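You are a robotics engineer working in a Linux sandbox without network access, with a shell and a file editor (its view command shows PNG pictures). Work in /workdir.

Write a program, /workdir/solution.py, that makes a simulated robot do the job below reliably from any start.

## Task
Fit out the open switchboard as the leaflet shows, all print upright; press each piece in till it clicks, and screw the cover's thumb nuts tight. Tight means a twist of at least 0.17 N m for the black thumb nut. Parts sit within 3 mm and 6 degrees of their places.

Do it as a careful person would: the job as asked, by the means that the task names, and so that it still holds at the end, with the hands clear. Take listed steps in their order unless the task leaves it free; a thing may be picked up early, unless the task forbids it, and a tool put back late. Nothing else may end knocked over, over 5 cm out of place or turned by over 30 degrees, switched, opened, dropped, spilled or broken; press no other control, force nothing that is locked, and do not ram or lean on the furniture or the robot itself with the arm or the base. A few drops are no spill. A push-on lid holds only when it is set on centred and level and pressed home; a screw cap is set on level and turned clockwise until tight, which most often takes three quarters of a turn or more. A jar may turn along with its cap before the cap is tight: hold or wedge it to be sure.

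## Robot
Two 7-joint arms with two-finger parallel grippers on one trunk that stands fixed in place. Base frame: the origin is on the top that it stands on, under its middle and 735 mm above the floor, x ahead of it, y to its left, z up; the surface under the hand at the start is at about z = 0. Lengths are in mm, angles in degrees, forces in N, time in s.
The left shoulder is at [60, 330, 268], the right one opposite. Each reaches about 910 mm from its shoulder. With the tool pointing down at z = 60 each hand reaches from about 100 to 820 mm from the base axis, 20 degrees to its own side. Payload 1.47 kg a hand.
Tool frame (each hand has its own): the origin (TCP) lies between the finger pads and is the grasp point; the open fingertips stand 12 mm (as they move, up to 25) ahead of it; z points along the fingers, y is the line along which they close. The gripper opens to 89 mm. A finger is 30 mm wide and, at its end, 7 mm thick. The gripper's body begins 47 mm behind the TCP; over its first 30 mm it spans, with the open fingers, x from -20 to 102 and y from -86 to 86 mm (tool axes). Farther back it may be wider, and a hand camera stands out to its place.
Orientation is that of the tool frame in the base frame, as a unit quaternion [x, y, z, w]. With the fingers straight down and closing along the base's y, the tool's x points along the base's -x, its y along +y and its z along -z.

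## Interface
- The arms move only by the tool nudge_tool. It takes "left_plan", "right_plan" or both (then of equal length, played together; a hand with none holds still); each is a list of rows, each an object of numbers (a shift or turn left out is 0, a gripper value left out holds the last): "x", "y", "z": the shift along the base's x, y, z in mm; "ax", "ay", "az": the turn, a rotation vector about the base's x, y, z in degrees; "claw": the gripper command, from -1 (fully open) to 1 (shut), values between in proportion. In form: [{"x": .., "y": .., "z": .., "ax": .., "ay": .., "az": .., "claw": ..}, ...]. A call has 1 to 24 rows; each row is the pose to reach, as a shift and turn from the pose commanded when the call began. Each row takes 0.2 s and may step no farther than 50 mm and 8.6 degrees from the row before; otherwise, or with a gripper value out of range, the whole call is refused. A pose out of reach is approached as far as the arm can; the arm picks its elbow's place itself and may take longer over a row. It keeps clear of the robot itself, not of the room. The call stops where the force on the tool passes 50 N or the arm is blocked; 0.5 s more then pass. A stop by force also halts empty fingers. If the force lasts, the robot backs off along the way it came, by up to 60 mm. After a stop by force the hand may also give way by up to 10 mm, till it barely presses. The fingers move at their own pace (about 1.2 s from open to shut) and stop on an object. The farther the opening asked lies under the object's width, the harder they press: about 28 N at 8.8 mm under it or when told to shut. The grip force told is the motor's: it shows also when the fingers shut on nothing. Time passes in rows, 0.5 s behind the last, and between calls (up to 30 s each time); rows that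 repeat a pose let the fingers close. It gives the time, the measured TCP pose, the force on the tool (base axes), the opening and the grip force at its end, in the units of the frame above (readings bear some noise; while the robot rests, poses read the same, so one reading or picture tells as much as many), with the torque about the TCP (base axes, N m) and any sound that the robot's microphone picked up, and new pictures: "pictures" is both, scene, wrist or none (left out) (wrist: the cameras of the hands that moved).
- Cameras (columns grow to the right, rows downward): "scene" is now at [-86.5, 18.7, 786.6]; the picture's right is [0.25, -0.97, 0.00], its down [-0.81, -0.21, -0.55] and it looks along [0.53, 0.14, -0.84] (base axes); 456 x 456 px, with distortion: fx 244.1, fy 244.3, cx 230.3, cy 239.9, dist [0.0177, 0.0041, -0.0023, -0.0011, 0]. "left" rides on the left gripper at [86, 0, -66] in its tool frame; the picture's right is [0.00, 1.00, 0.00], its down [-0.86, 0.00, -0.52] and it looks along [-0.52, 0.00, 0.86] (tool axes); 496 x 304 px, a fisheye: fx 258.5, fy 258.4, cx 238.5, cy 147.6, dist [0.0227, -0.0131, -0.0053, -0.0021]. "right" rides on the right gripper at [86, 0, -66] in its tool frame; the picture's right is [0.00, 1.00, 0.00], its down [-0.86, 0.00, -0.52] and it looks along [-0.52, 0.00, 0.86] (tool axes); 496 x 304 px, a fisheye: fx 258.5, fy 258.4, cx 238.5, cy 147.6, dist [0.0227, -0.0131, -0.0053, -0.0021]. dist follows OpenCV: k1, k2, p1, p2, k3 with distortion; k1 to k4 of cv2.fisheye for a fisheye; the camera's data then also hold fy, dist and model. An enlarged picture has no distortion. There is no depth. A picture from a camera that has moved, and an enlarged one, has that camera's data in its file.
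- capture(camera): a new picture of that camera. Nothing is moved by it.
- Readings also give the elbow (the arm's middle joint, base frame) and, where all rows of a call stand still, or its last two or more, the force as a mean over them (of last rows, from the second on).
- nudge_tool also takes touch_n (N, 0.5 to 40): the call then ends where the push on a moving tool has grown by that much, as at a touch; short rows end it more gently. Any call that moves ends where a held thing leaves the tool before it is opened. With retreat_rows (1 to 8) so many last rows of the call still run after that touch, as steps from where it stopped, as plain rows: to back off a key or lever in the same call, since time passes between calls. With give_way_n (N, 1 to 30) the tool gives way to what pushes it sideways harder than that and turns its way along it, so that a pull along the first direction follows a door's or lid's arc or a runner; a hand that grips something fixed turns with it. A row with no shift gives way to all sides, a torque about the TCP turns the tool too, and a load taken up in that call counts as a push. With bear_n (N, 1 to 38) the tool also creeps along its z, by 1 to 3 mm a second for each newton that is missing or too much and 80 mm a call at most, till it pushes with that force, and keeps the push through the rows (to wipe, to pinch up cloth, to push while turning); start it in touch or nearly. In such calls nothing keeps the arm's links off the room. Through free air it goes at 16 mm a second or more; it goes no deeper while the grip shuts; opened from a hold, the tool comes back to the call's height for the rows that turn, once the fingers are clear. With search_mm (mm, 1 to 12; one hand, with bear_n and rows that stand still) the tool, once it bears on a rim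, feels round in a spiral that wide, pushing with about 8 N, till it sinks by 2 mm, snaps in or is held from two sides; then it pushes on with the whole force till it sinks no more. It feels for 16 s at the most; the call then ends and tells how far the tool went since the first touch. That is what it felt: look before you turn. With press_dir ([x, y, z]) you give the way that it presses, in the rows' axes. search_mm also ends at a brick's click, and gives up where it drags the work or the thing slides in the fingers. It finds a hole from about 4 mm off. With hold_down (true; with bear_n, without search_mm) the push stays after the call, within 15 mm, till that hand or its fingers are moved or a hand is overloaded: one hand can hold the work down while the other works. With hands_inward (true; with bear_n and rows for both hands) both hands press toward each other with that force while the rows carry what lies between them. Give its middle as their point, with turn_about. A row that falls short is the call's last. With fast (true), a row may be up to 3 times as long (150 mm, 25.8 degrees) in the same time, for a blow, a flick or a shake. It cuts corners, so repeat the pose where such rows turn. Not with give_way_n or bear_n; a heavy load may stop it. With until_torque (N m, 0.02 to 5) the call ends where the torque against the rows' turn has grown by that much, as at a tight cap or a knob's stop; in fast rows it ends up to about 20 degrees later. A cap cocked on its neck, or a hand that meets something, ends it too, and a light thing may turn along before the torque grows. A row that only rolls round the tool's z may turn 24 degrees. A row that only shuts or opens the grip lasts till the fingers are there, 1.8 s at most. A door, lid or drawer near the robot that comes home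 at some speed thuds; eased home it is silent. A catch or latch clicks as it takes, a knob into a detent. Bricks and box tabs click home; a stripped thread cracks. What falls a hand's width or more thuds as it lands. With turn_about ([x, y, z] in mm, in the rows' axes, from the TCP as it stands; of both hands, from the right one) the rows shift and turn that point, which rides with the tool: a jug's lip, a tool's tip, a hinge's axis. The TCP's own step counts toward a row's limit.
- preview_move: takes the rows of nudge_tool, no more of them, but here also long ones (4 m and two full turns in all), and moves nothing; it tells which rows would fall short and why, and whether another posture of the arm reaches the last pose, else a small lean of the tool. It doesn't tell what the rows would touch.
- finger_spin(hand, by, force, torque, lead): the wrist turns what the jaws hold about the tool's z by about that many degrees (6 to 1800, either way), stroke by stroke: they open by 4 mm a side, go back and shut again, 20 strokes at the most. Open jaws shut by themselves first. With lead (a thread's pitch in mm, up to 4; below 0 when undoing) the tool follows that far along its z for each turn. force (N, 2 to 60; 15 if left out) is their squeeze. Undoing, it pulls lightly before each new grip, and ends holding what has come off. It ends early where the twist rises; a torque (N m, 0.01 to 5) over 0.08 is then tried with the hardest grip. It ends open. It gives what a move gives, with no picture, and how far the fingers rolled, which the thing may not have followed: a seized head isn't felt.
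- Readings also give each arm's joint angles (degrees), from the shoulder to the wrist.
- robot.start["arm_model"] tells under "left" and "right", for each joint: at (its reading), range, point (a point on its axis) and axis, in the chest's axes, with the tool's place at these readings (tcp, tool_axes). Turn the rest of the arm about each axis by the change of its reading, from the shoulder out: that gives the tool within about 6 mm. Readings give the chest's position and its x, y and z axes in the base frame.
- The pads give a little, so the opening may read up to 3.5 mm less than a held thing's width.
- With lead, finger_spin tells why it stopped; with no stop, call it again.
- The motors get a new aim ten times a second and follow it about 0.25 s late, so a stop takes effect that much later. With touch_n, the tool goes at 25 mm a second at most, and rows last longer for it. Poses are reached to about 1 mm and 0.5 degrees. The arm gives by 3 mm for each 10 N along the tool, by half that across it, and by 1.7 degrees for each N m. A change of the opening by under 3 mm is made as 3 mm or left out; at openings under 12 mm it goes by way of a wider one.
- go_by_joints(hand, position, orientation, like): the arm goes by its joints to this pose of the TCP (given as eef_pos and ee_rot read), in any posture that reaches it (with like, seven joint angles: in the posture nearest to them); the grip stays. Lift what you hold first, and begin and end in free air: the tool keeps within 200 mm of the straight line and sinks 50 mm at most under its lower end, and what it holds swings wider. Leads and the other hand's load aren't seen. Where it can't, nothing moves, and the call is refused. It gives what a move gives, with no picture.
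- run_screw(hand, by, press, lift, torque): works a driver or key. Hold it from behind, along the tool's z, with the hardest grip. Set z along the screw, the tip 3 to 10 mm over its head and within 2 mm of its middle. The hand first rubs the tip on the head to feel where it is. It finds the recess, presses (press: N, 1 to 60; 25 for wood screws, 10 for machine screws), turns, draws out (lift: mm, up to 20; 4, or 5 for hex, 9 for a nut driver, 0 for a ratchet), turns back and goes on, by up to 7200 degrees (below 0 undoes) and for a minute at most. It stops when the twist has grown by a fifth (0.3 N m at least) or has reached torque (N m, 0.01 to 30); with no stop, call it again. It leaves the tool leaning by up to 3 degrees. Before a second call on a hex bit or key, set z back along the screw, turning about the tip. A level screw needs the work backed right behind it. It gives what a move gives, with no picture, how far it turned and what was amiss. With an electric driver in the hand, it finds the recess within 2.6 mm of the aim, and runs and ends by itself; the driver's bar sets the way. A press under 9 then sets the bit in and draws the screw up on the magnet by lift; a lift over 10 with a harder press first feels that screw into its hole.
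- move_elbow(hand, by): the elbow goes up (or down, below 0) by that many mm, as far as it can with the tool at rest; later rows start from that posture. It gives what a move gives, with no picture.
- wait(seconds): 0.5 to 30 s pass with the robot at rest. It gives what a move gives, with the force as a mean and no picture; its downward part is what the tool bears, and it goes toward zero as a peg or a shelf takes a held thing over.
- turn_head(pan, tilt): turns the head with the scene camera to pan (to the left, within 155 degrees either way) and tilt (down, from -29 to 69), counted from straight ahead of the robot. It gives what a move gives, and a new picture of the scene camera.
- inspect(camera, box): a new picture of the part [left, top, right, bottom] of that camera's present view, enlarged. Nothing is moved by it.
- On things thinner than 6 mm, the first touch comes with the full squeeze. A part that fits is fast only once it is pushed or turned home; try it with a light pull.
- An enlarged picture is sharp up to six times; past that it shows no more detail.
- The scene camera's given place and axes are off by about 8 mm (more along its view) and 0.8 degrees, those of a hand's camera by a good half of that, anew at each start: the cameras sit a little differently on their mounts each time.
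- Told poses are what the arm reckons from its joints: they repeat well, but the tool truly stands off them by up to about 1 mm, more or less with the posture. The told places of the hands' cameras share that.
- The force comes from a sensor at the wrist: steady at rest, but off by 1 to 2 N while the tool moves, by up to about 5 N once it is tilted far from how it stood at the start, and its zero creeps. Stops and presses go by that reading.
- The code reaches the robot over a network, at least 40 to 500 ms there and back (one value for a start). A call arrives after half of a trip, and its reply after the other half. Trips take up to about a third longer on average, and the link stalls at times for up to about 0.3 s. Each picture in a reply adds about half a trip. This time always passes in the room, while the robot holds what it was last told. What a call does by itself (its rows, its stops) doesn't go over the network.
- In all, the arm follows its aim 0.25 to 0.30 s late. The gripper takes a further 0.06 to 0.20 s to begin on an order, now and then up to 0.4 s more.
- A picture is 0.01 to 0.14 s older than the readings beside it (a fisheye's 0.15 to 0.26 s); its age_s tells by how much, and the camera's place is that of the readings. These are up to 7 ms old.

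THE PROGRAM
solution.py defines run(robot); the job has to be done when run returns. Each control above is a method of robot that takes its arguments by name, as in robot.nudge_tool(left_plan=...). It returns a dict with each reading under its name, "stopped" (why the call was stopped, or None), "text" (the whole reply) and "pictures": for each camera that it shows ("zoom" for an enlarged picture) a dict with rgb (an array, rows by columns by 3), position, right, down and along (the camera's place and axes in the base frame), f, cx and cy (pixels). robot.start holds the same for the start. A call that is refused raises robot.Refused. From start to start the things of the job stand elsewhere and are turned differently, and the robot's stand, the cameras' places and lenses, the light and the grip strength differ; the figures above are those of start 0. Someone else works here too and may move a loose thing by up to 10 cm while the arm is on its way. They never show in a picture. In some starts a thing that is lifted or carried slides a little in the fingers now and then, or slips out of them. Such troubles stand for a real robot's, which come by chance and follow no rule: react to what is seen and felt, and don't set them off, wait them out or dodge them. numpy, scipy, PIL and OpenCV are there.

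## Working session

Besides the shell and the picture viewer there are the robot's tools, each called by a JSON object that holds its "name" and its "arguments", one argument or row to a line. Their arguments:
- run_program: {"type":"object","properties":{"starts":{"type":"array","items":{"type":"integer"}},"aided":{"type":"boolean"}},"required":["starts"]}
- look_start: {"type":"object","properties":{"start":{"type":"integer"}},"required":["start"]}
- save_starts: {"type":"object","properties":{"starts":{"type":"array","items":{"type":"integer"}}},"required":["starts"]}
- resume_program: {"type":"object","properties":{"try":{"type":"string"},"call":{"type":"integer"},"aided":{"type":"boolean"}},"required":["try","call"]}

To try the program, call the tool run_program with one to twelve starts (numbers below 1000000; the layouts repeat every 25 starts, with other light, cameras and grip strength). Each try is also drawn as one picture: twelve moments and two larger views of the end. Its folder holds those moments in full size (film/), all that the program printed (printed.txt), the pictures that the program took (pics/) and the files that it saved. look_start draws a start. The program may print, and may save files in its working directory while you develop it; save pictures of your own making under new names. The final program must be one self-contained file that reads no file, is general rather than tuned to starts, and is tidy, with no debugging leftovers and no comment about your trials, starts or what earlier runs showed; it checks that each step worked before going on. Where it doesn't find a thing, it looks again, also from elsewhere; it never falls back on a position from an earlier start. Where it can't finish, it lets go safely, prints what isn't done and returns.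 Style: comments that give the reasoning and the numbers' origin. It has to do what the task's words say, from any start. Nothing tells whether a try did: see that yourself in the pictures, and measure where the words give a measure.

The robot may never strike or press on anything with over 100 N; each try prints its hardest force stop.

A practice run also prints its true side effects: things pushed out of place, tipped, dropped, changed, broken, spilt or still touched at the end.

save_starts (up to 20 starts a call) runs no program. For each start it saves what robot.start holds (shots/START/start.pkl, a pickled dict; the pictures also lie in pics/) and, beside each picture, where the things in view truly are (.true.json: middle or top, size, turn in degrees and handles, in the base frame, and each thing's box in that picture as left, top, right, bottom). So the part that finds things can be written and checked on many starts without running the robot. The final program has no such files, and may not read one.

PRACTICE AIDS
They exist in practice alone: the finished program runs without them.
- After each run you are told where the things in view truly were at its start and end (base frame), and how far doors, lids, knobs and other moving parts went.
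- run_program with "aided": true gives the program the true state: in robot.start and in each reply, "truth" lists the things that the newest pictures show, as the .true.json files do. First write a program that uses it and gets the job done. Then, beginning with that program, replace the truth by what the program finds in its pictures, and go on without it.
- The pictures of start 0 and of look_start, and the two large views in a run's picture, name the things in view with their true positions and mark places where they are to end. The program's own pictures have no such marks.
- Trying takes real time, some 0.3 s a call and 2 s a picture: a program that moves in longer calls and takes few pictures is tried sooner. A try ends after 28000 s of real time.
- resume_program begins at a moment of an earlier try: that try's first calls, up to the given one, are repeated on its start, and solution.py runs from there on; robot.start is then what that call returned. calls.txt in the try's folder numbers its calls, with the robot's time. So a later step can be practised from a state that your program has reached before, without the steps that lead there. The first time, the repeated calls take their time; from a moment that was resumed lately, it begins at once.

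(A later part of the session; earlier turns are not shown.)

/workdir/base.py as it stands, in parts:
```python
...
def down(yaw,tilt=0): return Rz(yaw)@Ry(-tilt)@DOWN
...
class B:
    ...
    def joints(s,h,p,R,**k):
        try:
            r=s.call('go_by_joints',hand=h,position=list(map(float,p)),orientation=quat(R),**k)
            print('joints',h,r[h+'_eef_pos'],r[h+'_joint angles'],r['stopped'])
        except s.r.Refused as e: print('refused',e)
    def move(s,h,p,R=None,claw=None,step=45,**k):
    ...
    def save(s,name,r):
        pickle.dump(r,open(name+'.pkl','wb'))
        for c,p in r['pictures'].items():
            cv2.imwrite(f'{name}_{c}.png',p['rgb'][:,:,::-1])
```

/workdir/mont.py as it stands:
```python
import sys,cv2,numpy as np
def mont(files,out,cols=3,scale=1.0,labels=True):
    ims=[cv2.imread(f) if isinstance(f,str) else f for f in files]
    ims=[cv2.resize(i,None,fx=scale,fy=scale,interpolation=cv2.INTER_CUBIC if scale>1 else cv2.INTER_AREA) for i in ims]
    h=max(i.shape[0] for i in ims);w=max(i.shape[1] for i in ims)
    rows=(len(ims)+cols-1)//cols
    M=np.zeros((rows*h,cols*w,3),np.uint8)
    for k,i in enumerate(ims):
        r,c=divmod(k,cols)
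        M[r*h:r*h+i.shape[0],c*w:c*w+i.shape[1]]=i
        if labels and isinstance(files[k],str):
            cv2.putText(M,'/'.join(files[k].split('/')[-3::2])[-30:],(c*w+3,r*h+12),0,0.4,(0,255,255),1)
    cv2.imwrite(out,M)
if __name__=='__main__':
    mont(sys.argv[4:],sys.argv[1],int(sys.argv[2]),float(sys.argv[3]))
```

{"name": "run_program", "arguments": {
  "starts": [0],
  "aided": true
}}

```text
start 0: the program ran to its end; ended at 8 s after 8 calls; force stops 0; side effects: none; picture: runs/004_start0/film.png
truly, at the start (base frame, mm): grey front cover middle [738.0, 578.0, 11.0], turned 135.0 degrees; cable entry plate middle [647.0, 258.0, 17.0], turned 45.0 degrees; red main switch middle [291.0, 101.0, 18.0], turned -5.0 degrees; black leakage switch middle [301.0, -111.0, 18.0], turned 158.0 degrees; surge protector base middle [202.0, 191.0, 18.0], turned 71.0 degrees; orange surge cartridge middle [348.0, -18.0, 7.0], turned 65.0 degrees; orange surge cartridge middle [655.0, 147.0, 7.0], turned -105.0 degrees; green circuit breaker middle [456.0, 20.0, 38.0], turned 61.0 degrees; green circuit breaker middle [293.0, 225.0, 38.0], turned 40.0 degrees; blue circuit breaker middle [492.0, 52.0, 38.0], turned 47.0 degrees; yellow circuit breaker middle [398.0, 117.0, 38.0], turned 42.0 degrees; blue circuit breaker middle [380.0, 241.0, 38.0], turned 50.0 degrees; yellow circuit breaker middle [312.0, 314.0, 38.0], turned 32.0 degrees; blue neutral bar middle [497.0, 135.0, 5.0], turned 52.0 degrees; green earth bar middle [542.0, 215.0, 5.0], turned -171.0 degrees; black thumb nut middle [820.0, 369.0, 9.0], turned 63.0 degrees
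truly, at the end (base frame, mm): grey front cover middle [738.0, 578.0, 11.0], turned 135.0 degrees; cable entry plate middle [647.0, 258.0, 17.0], turned 45.0 degrees; red main switch middle [291.0, 101.0, 18.0], turned -5.0 degrees; black leakage switch middle [301.0, -111.0, 18.0], turned 158.0 degrees; surge protector base middle [202.0, 191.0, 18.0], turned 71.0 degrees; orange surge cartridge middle [348.0, -18.0, 7.0], turned 65.0 degrees; orange surge cartridge middle [655.0, 147.0, 7.0], turned -105.0 degrees; green circuit breaker middle [456.0, 20.0, 38.0], turned 61.0 degrees; green circuit breaker middle [293.0, 225.0, 38.0], turned 40.0 degrees; blue circuit breaker middle [492.0, 52.0, 38.0], turned 47.0 degrees; yellow circuit breaker middle [398.0, 117.0, 38.0], turned 42.0 degrees; blue circuit breaker middle [380.0, 241.0, 38.0], turned 50.0 degrees; yellow circuit breaker middle [312.0, 314.0, 38.0], turned 32.0 degrees; blue neutral bar middle [497.0, 135.0, 5.0], turned 52.0 degrees; green earth bar middle [542.0, 215.0, 5.0], turned -171.0 degrees; black thumb nut middle [820.0, 369.0, 9.0], turned 63.0 degrees
 -0.9691,  0.    ]), 'down': array([-0.8116, -0.2067, -0.5464]), 'along': array([ 0.5295,  0.1348, -0.8375]), 'f': 558.3, 'cx': 228.3, 'cy': 249.6, 'age_s': 0.101, 'rgb': (456, 456, 3)}
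[{'name': 'grey front cover', 'centre': [738.0, 578.0, 11.0], 'size': [324.0, 186.0, 22.0], 'yaw': 135.0, 'tilt': 0, 'foot_top_z': [0.0, 22.0]}, {'name': 'cable entry plate', 'centre': [647.0, 258.0, 17.0], 'size': [80.0, 10.0, 34.0], 'yaw': 45.0, 'tilt': 0, 'foot_top_z': [0.0, 35.0]}, {'name': 'red main switch', 'centre': [291.0, 101.0, 18.0], 'size': [36.0, 80.0, 75.0], 'yaw': -5.0, 'tilt': 90, 'foot_top_z': [0.0, 36.0]}, {'name': 'black leakage switch', 'centre': [301.0, -111.0, 18.0], 'size': [36.0, 80.0, 75.0], 'yaw': 158.0, 'tilt': 90, 'foot_top_z': [0.0, 36.0]}, {'name': 'surge protector base', 'centre': [202.0, 191.0, 18.0], 'size': [36.0, 80.0, 56.0], 'yaw': 71.0, 'tilt': 90, 'foot_top_z': [0.0, 36.0]}, {'name': 'orange surge cartridge', 'centre': [348.0, -18.0, 7.0], 'size': [14.0, 39.0, 50.0], 'yaw': 65.0, 'tilt': 90, 'foot_top_z': [0.0, 14.0]}, {'name': 'orange surge cartridge', 'centre': [655.0, 147.0, 7.0], 'size': [14.0, 39.0, 50.0], 'yaw': -105.0, 'tilt': 90, 'foot_top_z': [0.0, 14.0]}, {'name': 'green circuit breaker', 'centre': [456.0, 20.0, 38.0], 'size': [18.0, 80.0, 75.0], 'yaw': 61.0, 'tilt': 0, 'foot_top_z': [0.0, 75.0]}, {'name': 'green circuit breaker', 'centre': [293.0, 225.0, 38.0], 'size': [18.0, 80.0, 75.0], 'yaw': 40.0, 'tilt': 0, 'foot_top_z': [0.0, 75.0]}, {'name': 'blue circuit breaker', 'centre': [492.0, 52.0, 38.0], 'size': [18.0, 80.0, 75.0], 'yaw': 47.0, 'tilt': 0, 'foot_top_z': [0.0, 75.0]}, {'name': 'yellow circuit breaker', 'centre': [398.0, 117.0, 38.0], 'size': [18.0, 80.0, 75.0], 'yaw': 42.0, 'tilt': 0, 'foot_top_z': [0.0, 75.0]}, {'name': 'blue circuit breaker', 'centre': [380.0, 241.0, 38.0], 'size': [18.0, 80.0, 75.0], 'yaw': 50.0, 'tilt': 8, 'foot_top_z': [0.0, 77.0]}, {'name': 'yellow circuit breaker', 'centre': [312.0, 314.0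, 38.0], 'size': [18.0, 80.0, 75.0], 'yaw': 32.0, 'tilt': 0, 'foot_top_z': [0.0, 75.0]}, {'name': 'blue neutral bar', 'centre': [497.0, 135.0, 5.0], 'size': [64.0, 11.0, 22.0], 'yaw': 52.0, 'tilt': 90, 'foot_top_z': [0.0, 11.0]}, {'name': 'green earth bar', 'centre': [542.0, 215.0, 5.0], 'size': [64.0, 11.0, 22.0], 'yaw': -171.0, 'tilt': 90, 'foot_top_z': [0.0, 11.0]}, {'name': 'black thumb nut', 'centre': [820.0, 369.0, 9.0], 'size': [25.0, 25.0, 17.0], 'yaw': 63.0, 'tilt': 0, 'foot_top_z': [0.0, 17.0]}]
```

```bash
cd /workdir; ls runs/004_start0 runs/004_start0/*/; cut -c1-400 runs/004_start0/printed.txt | head -70; cat runs/004_start0/calls.txt | cut -c1-200
```

```text
runs/004_start0:
calls.txt
film
film.png
l1.pkl
l1_left.png
l2.pkl
l2_zoom.png
l3.pkl
l3_zoom.png
l4.pkl
l4_zoom.png
l5.pkl
l5_zoom.png
pics
printed.txt
s1.pkl
s1_zoom.png
solution.py

runs/004_start0/film/:
00_0s.png
01_0s.png
02_0s.png
03_7s.png
04_7s.png
05_7s.png
06_7s.png
07_7s.png
08_7s.png
09_8s.png
10_8s.png
11_8s.png

runs/004_start0/pics/:
000_left.json
000_left.png
000_right.json
000_right.png
000_scene.json
000_scene.png
004_left.json
004_left.png
005_zoom.json
005_zoom.png
006_zoom.json
006_zoom.png
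007_zoom.json
007_zoom.png
008_zoom.json
008_zoom.png
009_zoom.json
009_zoom.png
move right [350.1, -200.9, 339.8] [36.3, -31.9, -9.1, 127.4, -4.7, 84.1, -150.9] None
joints left [439.8, 359.7, 299.2] [-0.2, -3.6, 5.7, 108.9, -15.3, 94.5, -38.2] None
taken
1.15 times; it has an f, cx and cy of its own
{'position': array([514.7, 284.1, 323. ]), 'right': array([-0.7076, -0.7066,  0.0016]), 'down': array([-0.3905,  0.3929,  0.8326]), 'along': array([-0.5888,  0.5885, -0.554 ]), 'f': 296.7, 'cx': 483.6, 'cy': 394.0, 'age_s': 0.181, 'rgb': (496, 496, 3)}
{'position': array([514.7, 284.1, 323. ]), 'right': array([-0.7073, -0.7069,  0.0014]), 'down': array([-0.3909,  0.3927,  0.8325]), 'along': array([-0.5889,  0.5882, -0.5542]), 'f': 1571.3, 'cx': 238.3, 'cy': 388.0, 'age_s': 0.192, 'rgb': (496, 496, 3)}
{'position': array([514.7, 284.2, 323. ]), 'right': array([-0.7073, -0.7069,  0.0014]), 'down': array([-0.3909,  0.3927,  0.8325]), 'along': array([-0.589 ,  0.5882, -0.5541]), 'f': 571.6, 'cx': 216.4, 'cy': 241.2, 'age_s': 0.188, 'rgb': (496, 496, 3)}
{'position': array([-86.5,  18.7, 786.6]), 'right': array([ 0.2468, -0.9691,  0.    ]), 'down': array([-0.8116, -0.2067, -0.5464]), 'along': array([ 0.5295,  0.1348, -0.8375]), 'f': 558.3, 'cx': 228.3, 'cy': 249.6, 'age_s': 0.101, 'rgb': (456, 456, 3)}
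[{'name': 'grey front cover', 'centre': [738.0, 578.0, 11.0], 'size': [324.0, 186.0, 22.0], 'yaw': 135.0, 'tilt': 0, 'foot_top_z': [0.0, 22.0]}, {'name': 'cable entry plate', 'centre': [647.0, 258.0, 17.0], 'size': [80.0, 10.0, 34.0], 'yaw': 45.0, 'tilt': 0, 'foot_top_z': [0.0, 35.0]}, {'name': 'red main switch', 'centre': [291.0, 101.0, 18.0], 'size': [36.0, 80.0, 75.0], 'yaw': -5.0, 'tilt': 90, 
1 2.2 s nudge_tool
2 6.6 s go_by_joints
3 6.7 s capture
4 7.0 s inspect
5 7.2 s inspect
6 7.4 s inspect
7 7.7 s inspect
8 7.9 s inspect
```

View /workdir/runs/004_start0/film.png

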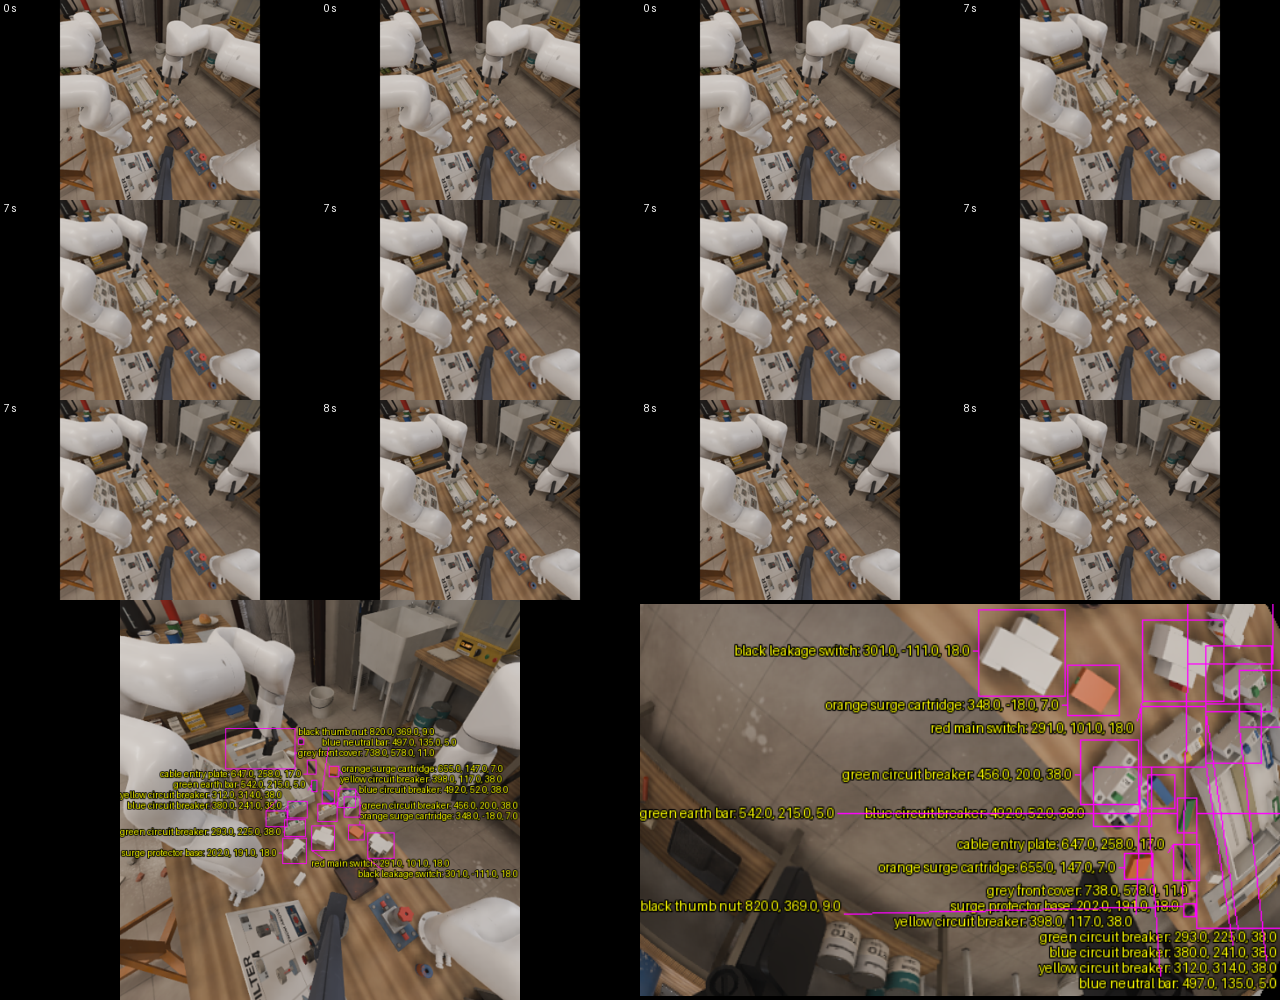

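```bash
cd /workdir; R=runs/004_start0; python3 mont.py v/a.png 3 1.3 $R/l1_left.png $R/l2_zoom.png $R/l3_zoom.png $R/l4_zoom.png $R/l5_zoom.png $R/s1_zoom.png
```

```text
(no output)
```

View /workdir/v/a.png

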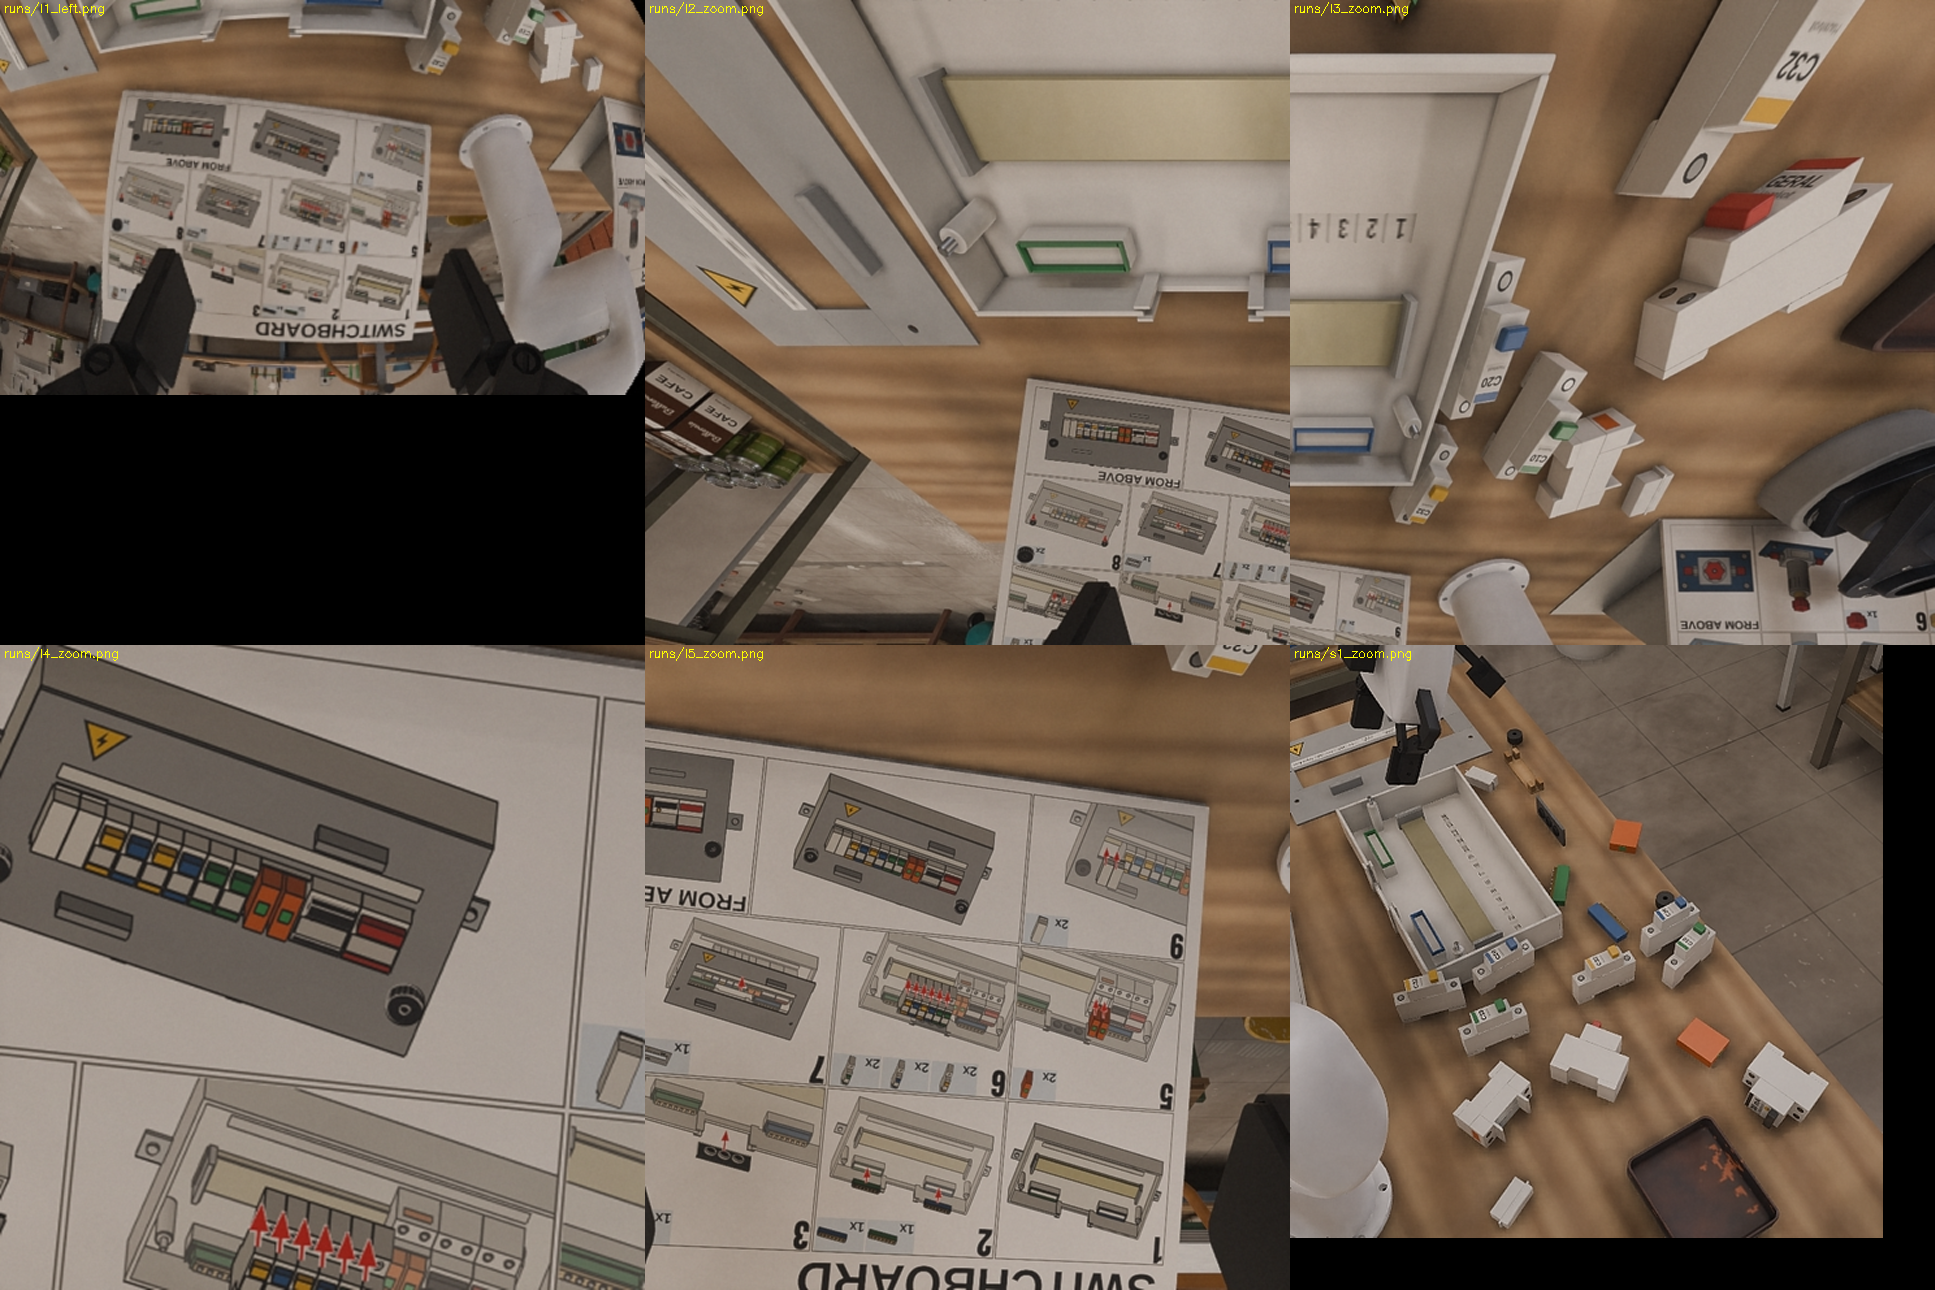

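```bash
cd /workdir; cat base.py > solution.py; cat >> solution.py <<'EOF'
def run(robot):
    b=B(robot)
    b.move('right',[350,-200,340])
    b.joints('left',[400,430,300],down(135,42))
    r=robot.capture(camera='left'); b.save('l1',r)
    for i,y in enumerate((0,75,150)):
        for j,x in enumerate((80,155,230,305)):
            r=robot.inspect(camera='left',box=[x,y,x+90,y+90]); b.save(f'z{i}{j}',r)
EOF
```

```text
(no output)
```

{"name": "run_program", "arguments": {
  "starts": [0]
}}

```text
start 0: the program ran to its end; ended at 10 s after 15 calls; force stops 0; side effects: none; picture: runs/005_start0/film.png
truly, at the start (base frame, mm): grey front cover middle [738.0, 578.0, 11.0], turned 135.0 degrees; cable entry plate middle [647.0, 258.0, 17.0], turned 45.0 degrees; red main switch middle [291.0, 101.0, 18.0], turned -5.0 degrees; black leakage switch middle [301.0, -111.0, 18.0], turned 158.0 degrees; surge protector base middle [202.0, 191.0, 18.0], turned 71.0 degrees; orange surge cartridge middle [348.0, -18.0, 7.0], turned 65.0 degrees; orange surge cartridge middle [655.0, 147.0, 7.0], turned -105.0 degrees; green circuit breaker middle [456.0, 20.0, 38.0], turned 61.0 degrees; green circuit breaker middle [293.0, 225.0, 38.0], turned 40.0 degrees; blue circuit breaker middle [492.0, 52.0, 38.0], turned 47.0 degrees; yellow circuit breaker middle [398.0, 117.0, 38.0], turned 42.0 degrees; blue circuit breaker middle [380.0, 241.0, 38.0], turned 50.0 degrees; yellow circuit breaker middle [312.0, 314.0, 38.0], turned 32.0 degrees; blue neutral bar middle [497.0, 135.0, 5.0], turned 52.0 degrees; green earth bar middle [542.0, 215.0, 5.0], turned -171.0 degrees; black thumb nut middle [820.0, 369.0, 9.0], turned 63.0 degrees
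truly, at the end (base frame, mm): grey front cover middle [738.0, 578.0, 11.0], turned 135.0 degrees; cable entry plate middle [647.0, 258.0, 17.0], turned 45.0 degrees; red main switch middle [291.0, 101.0, 18.0], turned -5.0 degrees; black leakage switch middle [301.0, -111.0, 18.0], turned 158.0 degrees; surge protector base middle [202.0, 191.0, 18.0], turned 71.0 degrees; orange surge cartridge middle [348.0, -18.0, 7.0], turned 65.0 degrees; orange surge cartridge middle [655.0, 147.0, 7.0], turned -105.0 degrees; green circuit breaker middle [456.0, 20.0, 38.0], turned 61.0 degrees; green circuit breaker middle [293.0, 225.0, 38.0], turned 40.0 degrees; blue circuit breaker middle [492.0, 52.0, 38.0], turned 47.0 degrees; yellow circuit breaker middle [398.0, 117.0, 38.0], turned 42.0 degrees; blue circuit breaker middle [380.0, 241.0, 38.0], turned 50.0 degrees; yellow circuit breaker middle [312.0, 314.0, 38.0], turned 32.0 degrees; blue neutral bar middle [497.0, 135.0, 5.0], turned 52.0 degrees; green earth bar middle [542.0, 215.0, 5.0], turned -171.0 degrees; black thumb nut middle [820.0, 369.0, 9.0], turned 63.0 degrees
move right [350.1, -200.9, 339.8] [36.3, -31.9, -9.1, 127.4, -4.7, 84.1, -150.9] None
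joints left [399.8, 429.7, 300.1] [-9.2, -1.8, 12.1, 111.2, -27.1, 102.8, -40.4] None
```

```bash
cd /workdir; cat > mos.py <<'EOF'
import pickle,glob,sys,cv2,numpy as np
R=sys.argv[1]
Z=[pickle.load(open(f,'rb'))['pictures']['zoom'] for f in sorted(glob.glob(R+'/z*.pkl'))]
c=Z[0]; A=np.array([c['right'],c['down'],c['along']])
# common pinhole view, upright
F=1400;W,H=2400,1800
u,v=np.meshgrid(np.arange(W),np.arange(H))
d=np.stack([-(u-W/2)/F,-(v-H/2)/F-0.1,np.ones_like(u,float)],-1)@A
out=np.zeros((H,W,3),np.uint8);best=np.full((H,W),1e9)
for z in Z:
    q=d@np.array([z['right'],z['down'],z['along']]).T
    x=(q[...,0]/q[...,2]*z['f']+z['cx']).astype('f');y=(q[...,1]/q[...,2]*z['f']+z['cy']).astype('f')
    e=np.maximum(abs(x-248),abs(y-248))
    m=(e<246)&(e<best)
    out[m]=cv2.remap(z['rgb'],x,y,cv2.INTER_CUBIC)[m];best[m]=e[m]
cv2.imwrite(sys.argv[2],cv2.convertScaleAbs(out[:,:,::-1],alpha=1.4))
EOF
python3 mos.py runs/005_start0 v/leaf0.png
```

```text
(no output)
```

View /workdir/v/leaf0.png

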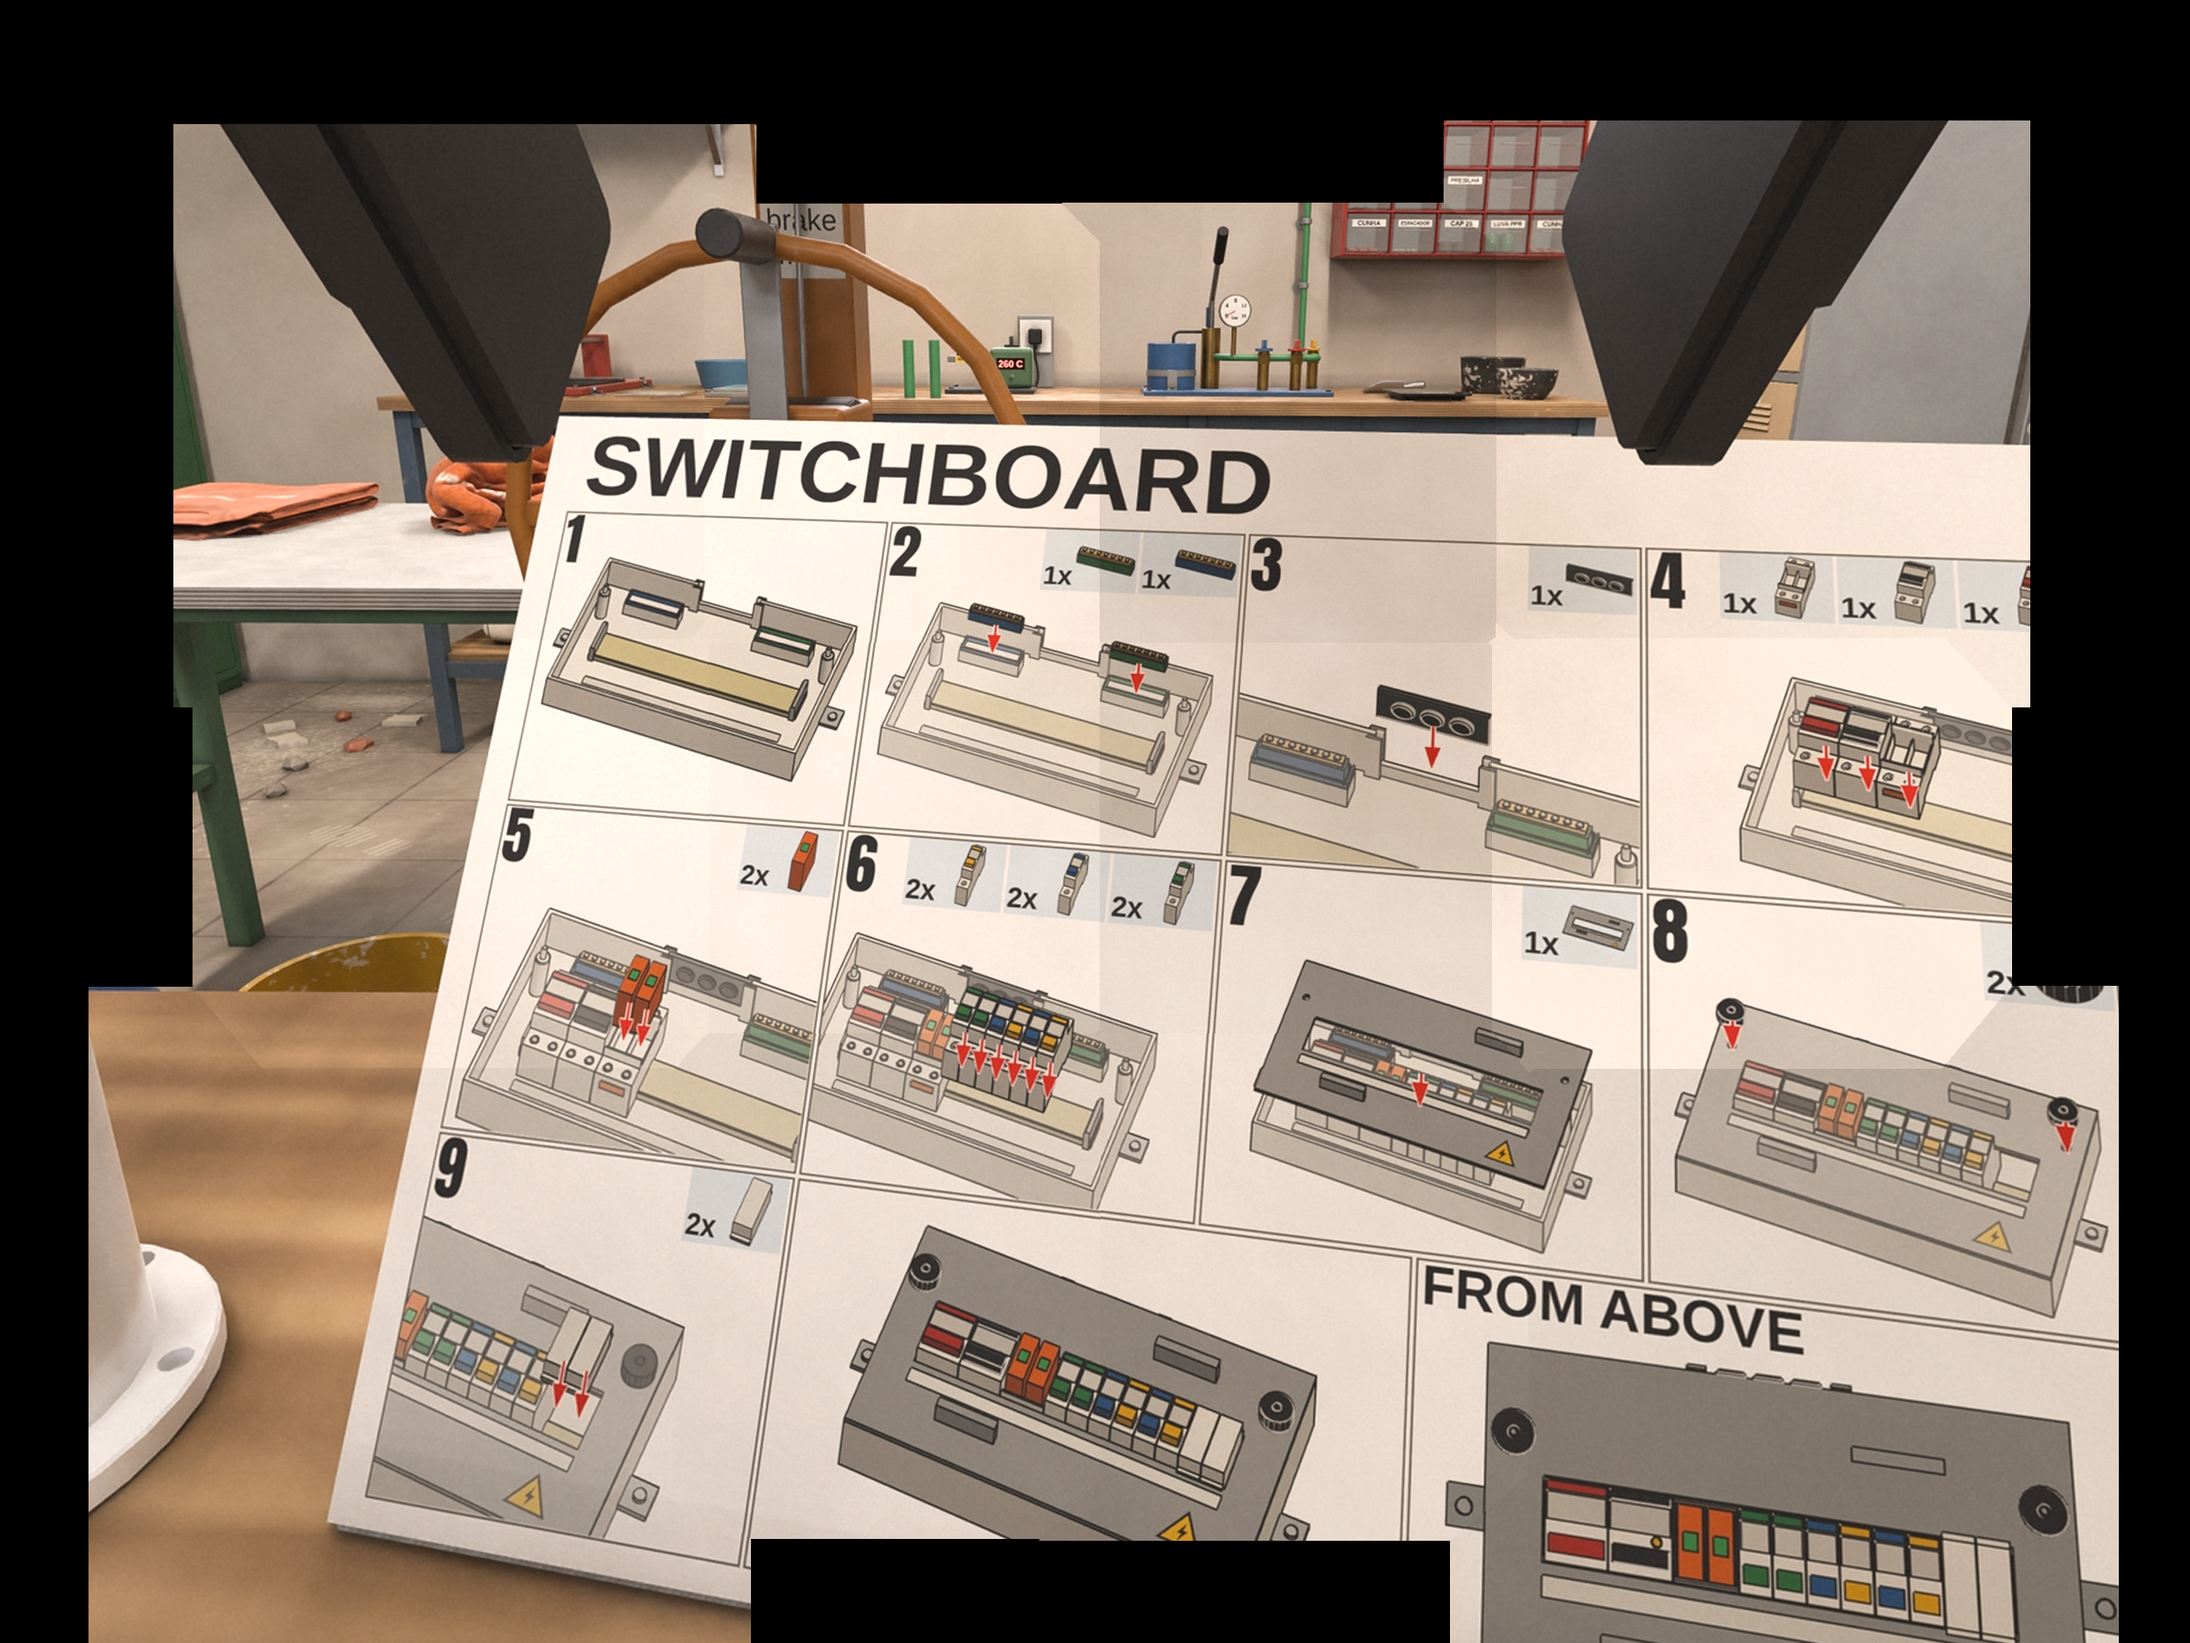

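```bash
cd /workdir; cat base.py > solution.py; cat >> solution.py <<'EOF'
def run(robot):
    b=B(robot)
    b.move('right',[350,-200,340])
    b.joints('left',[480,440,300],down(135,32))
    r=robot.capture(camera='left'); b.save('l1',r)
    r=robot.inspect(camera='left',box=[110,10,280,180]); b.save('z00',r)
EOF
```

```text
(no output)
```

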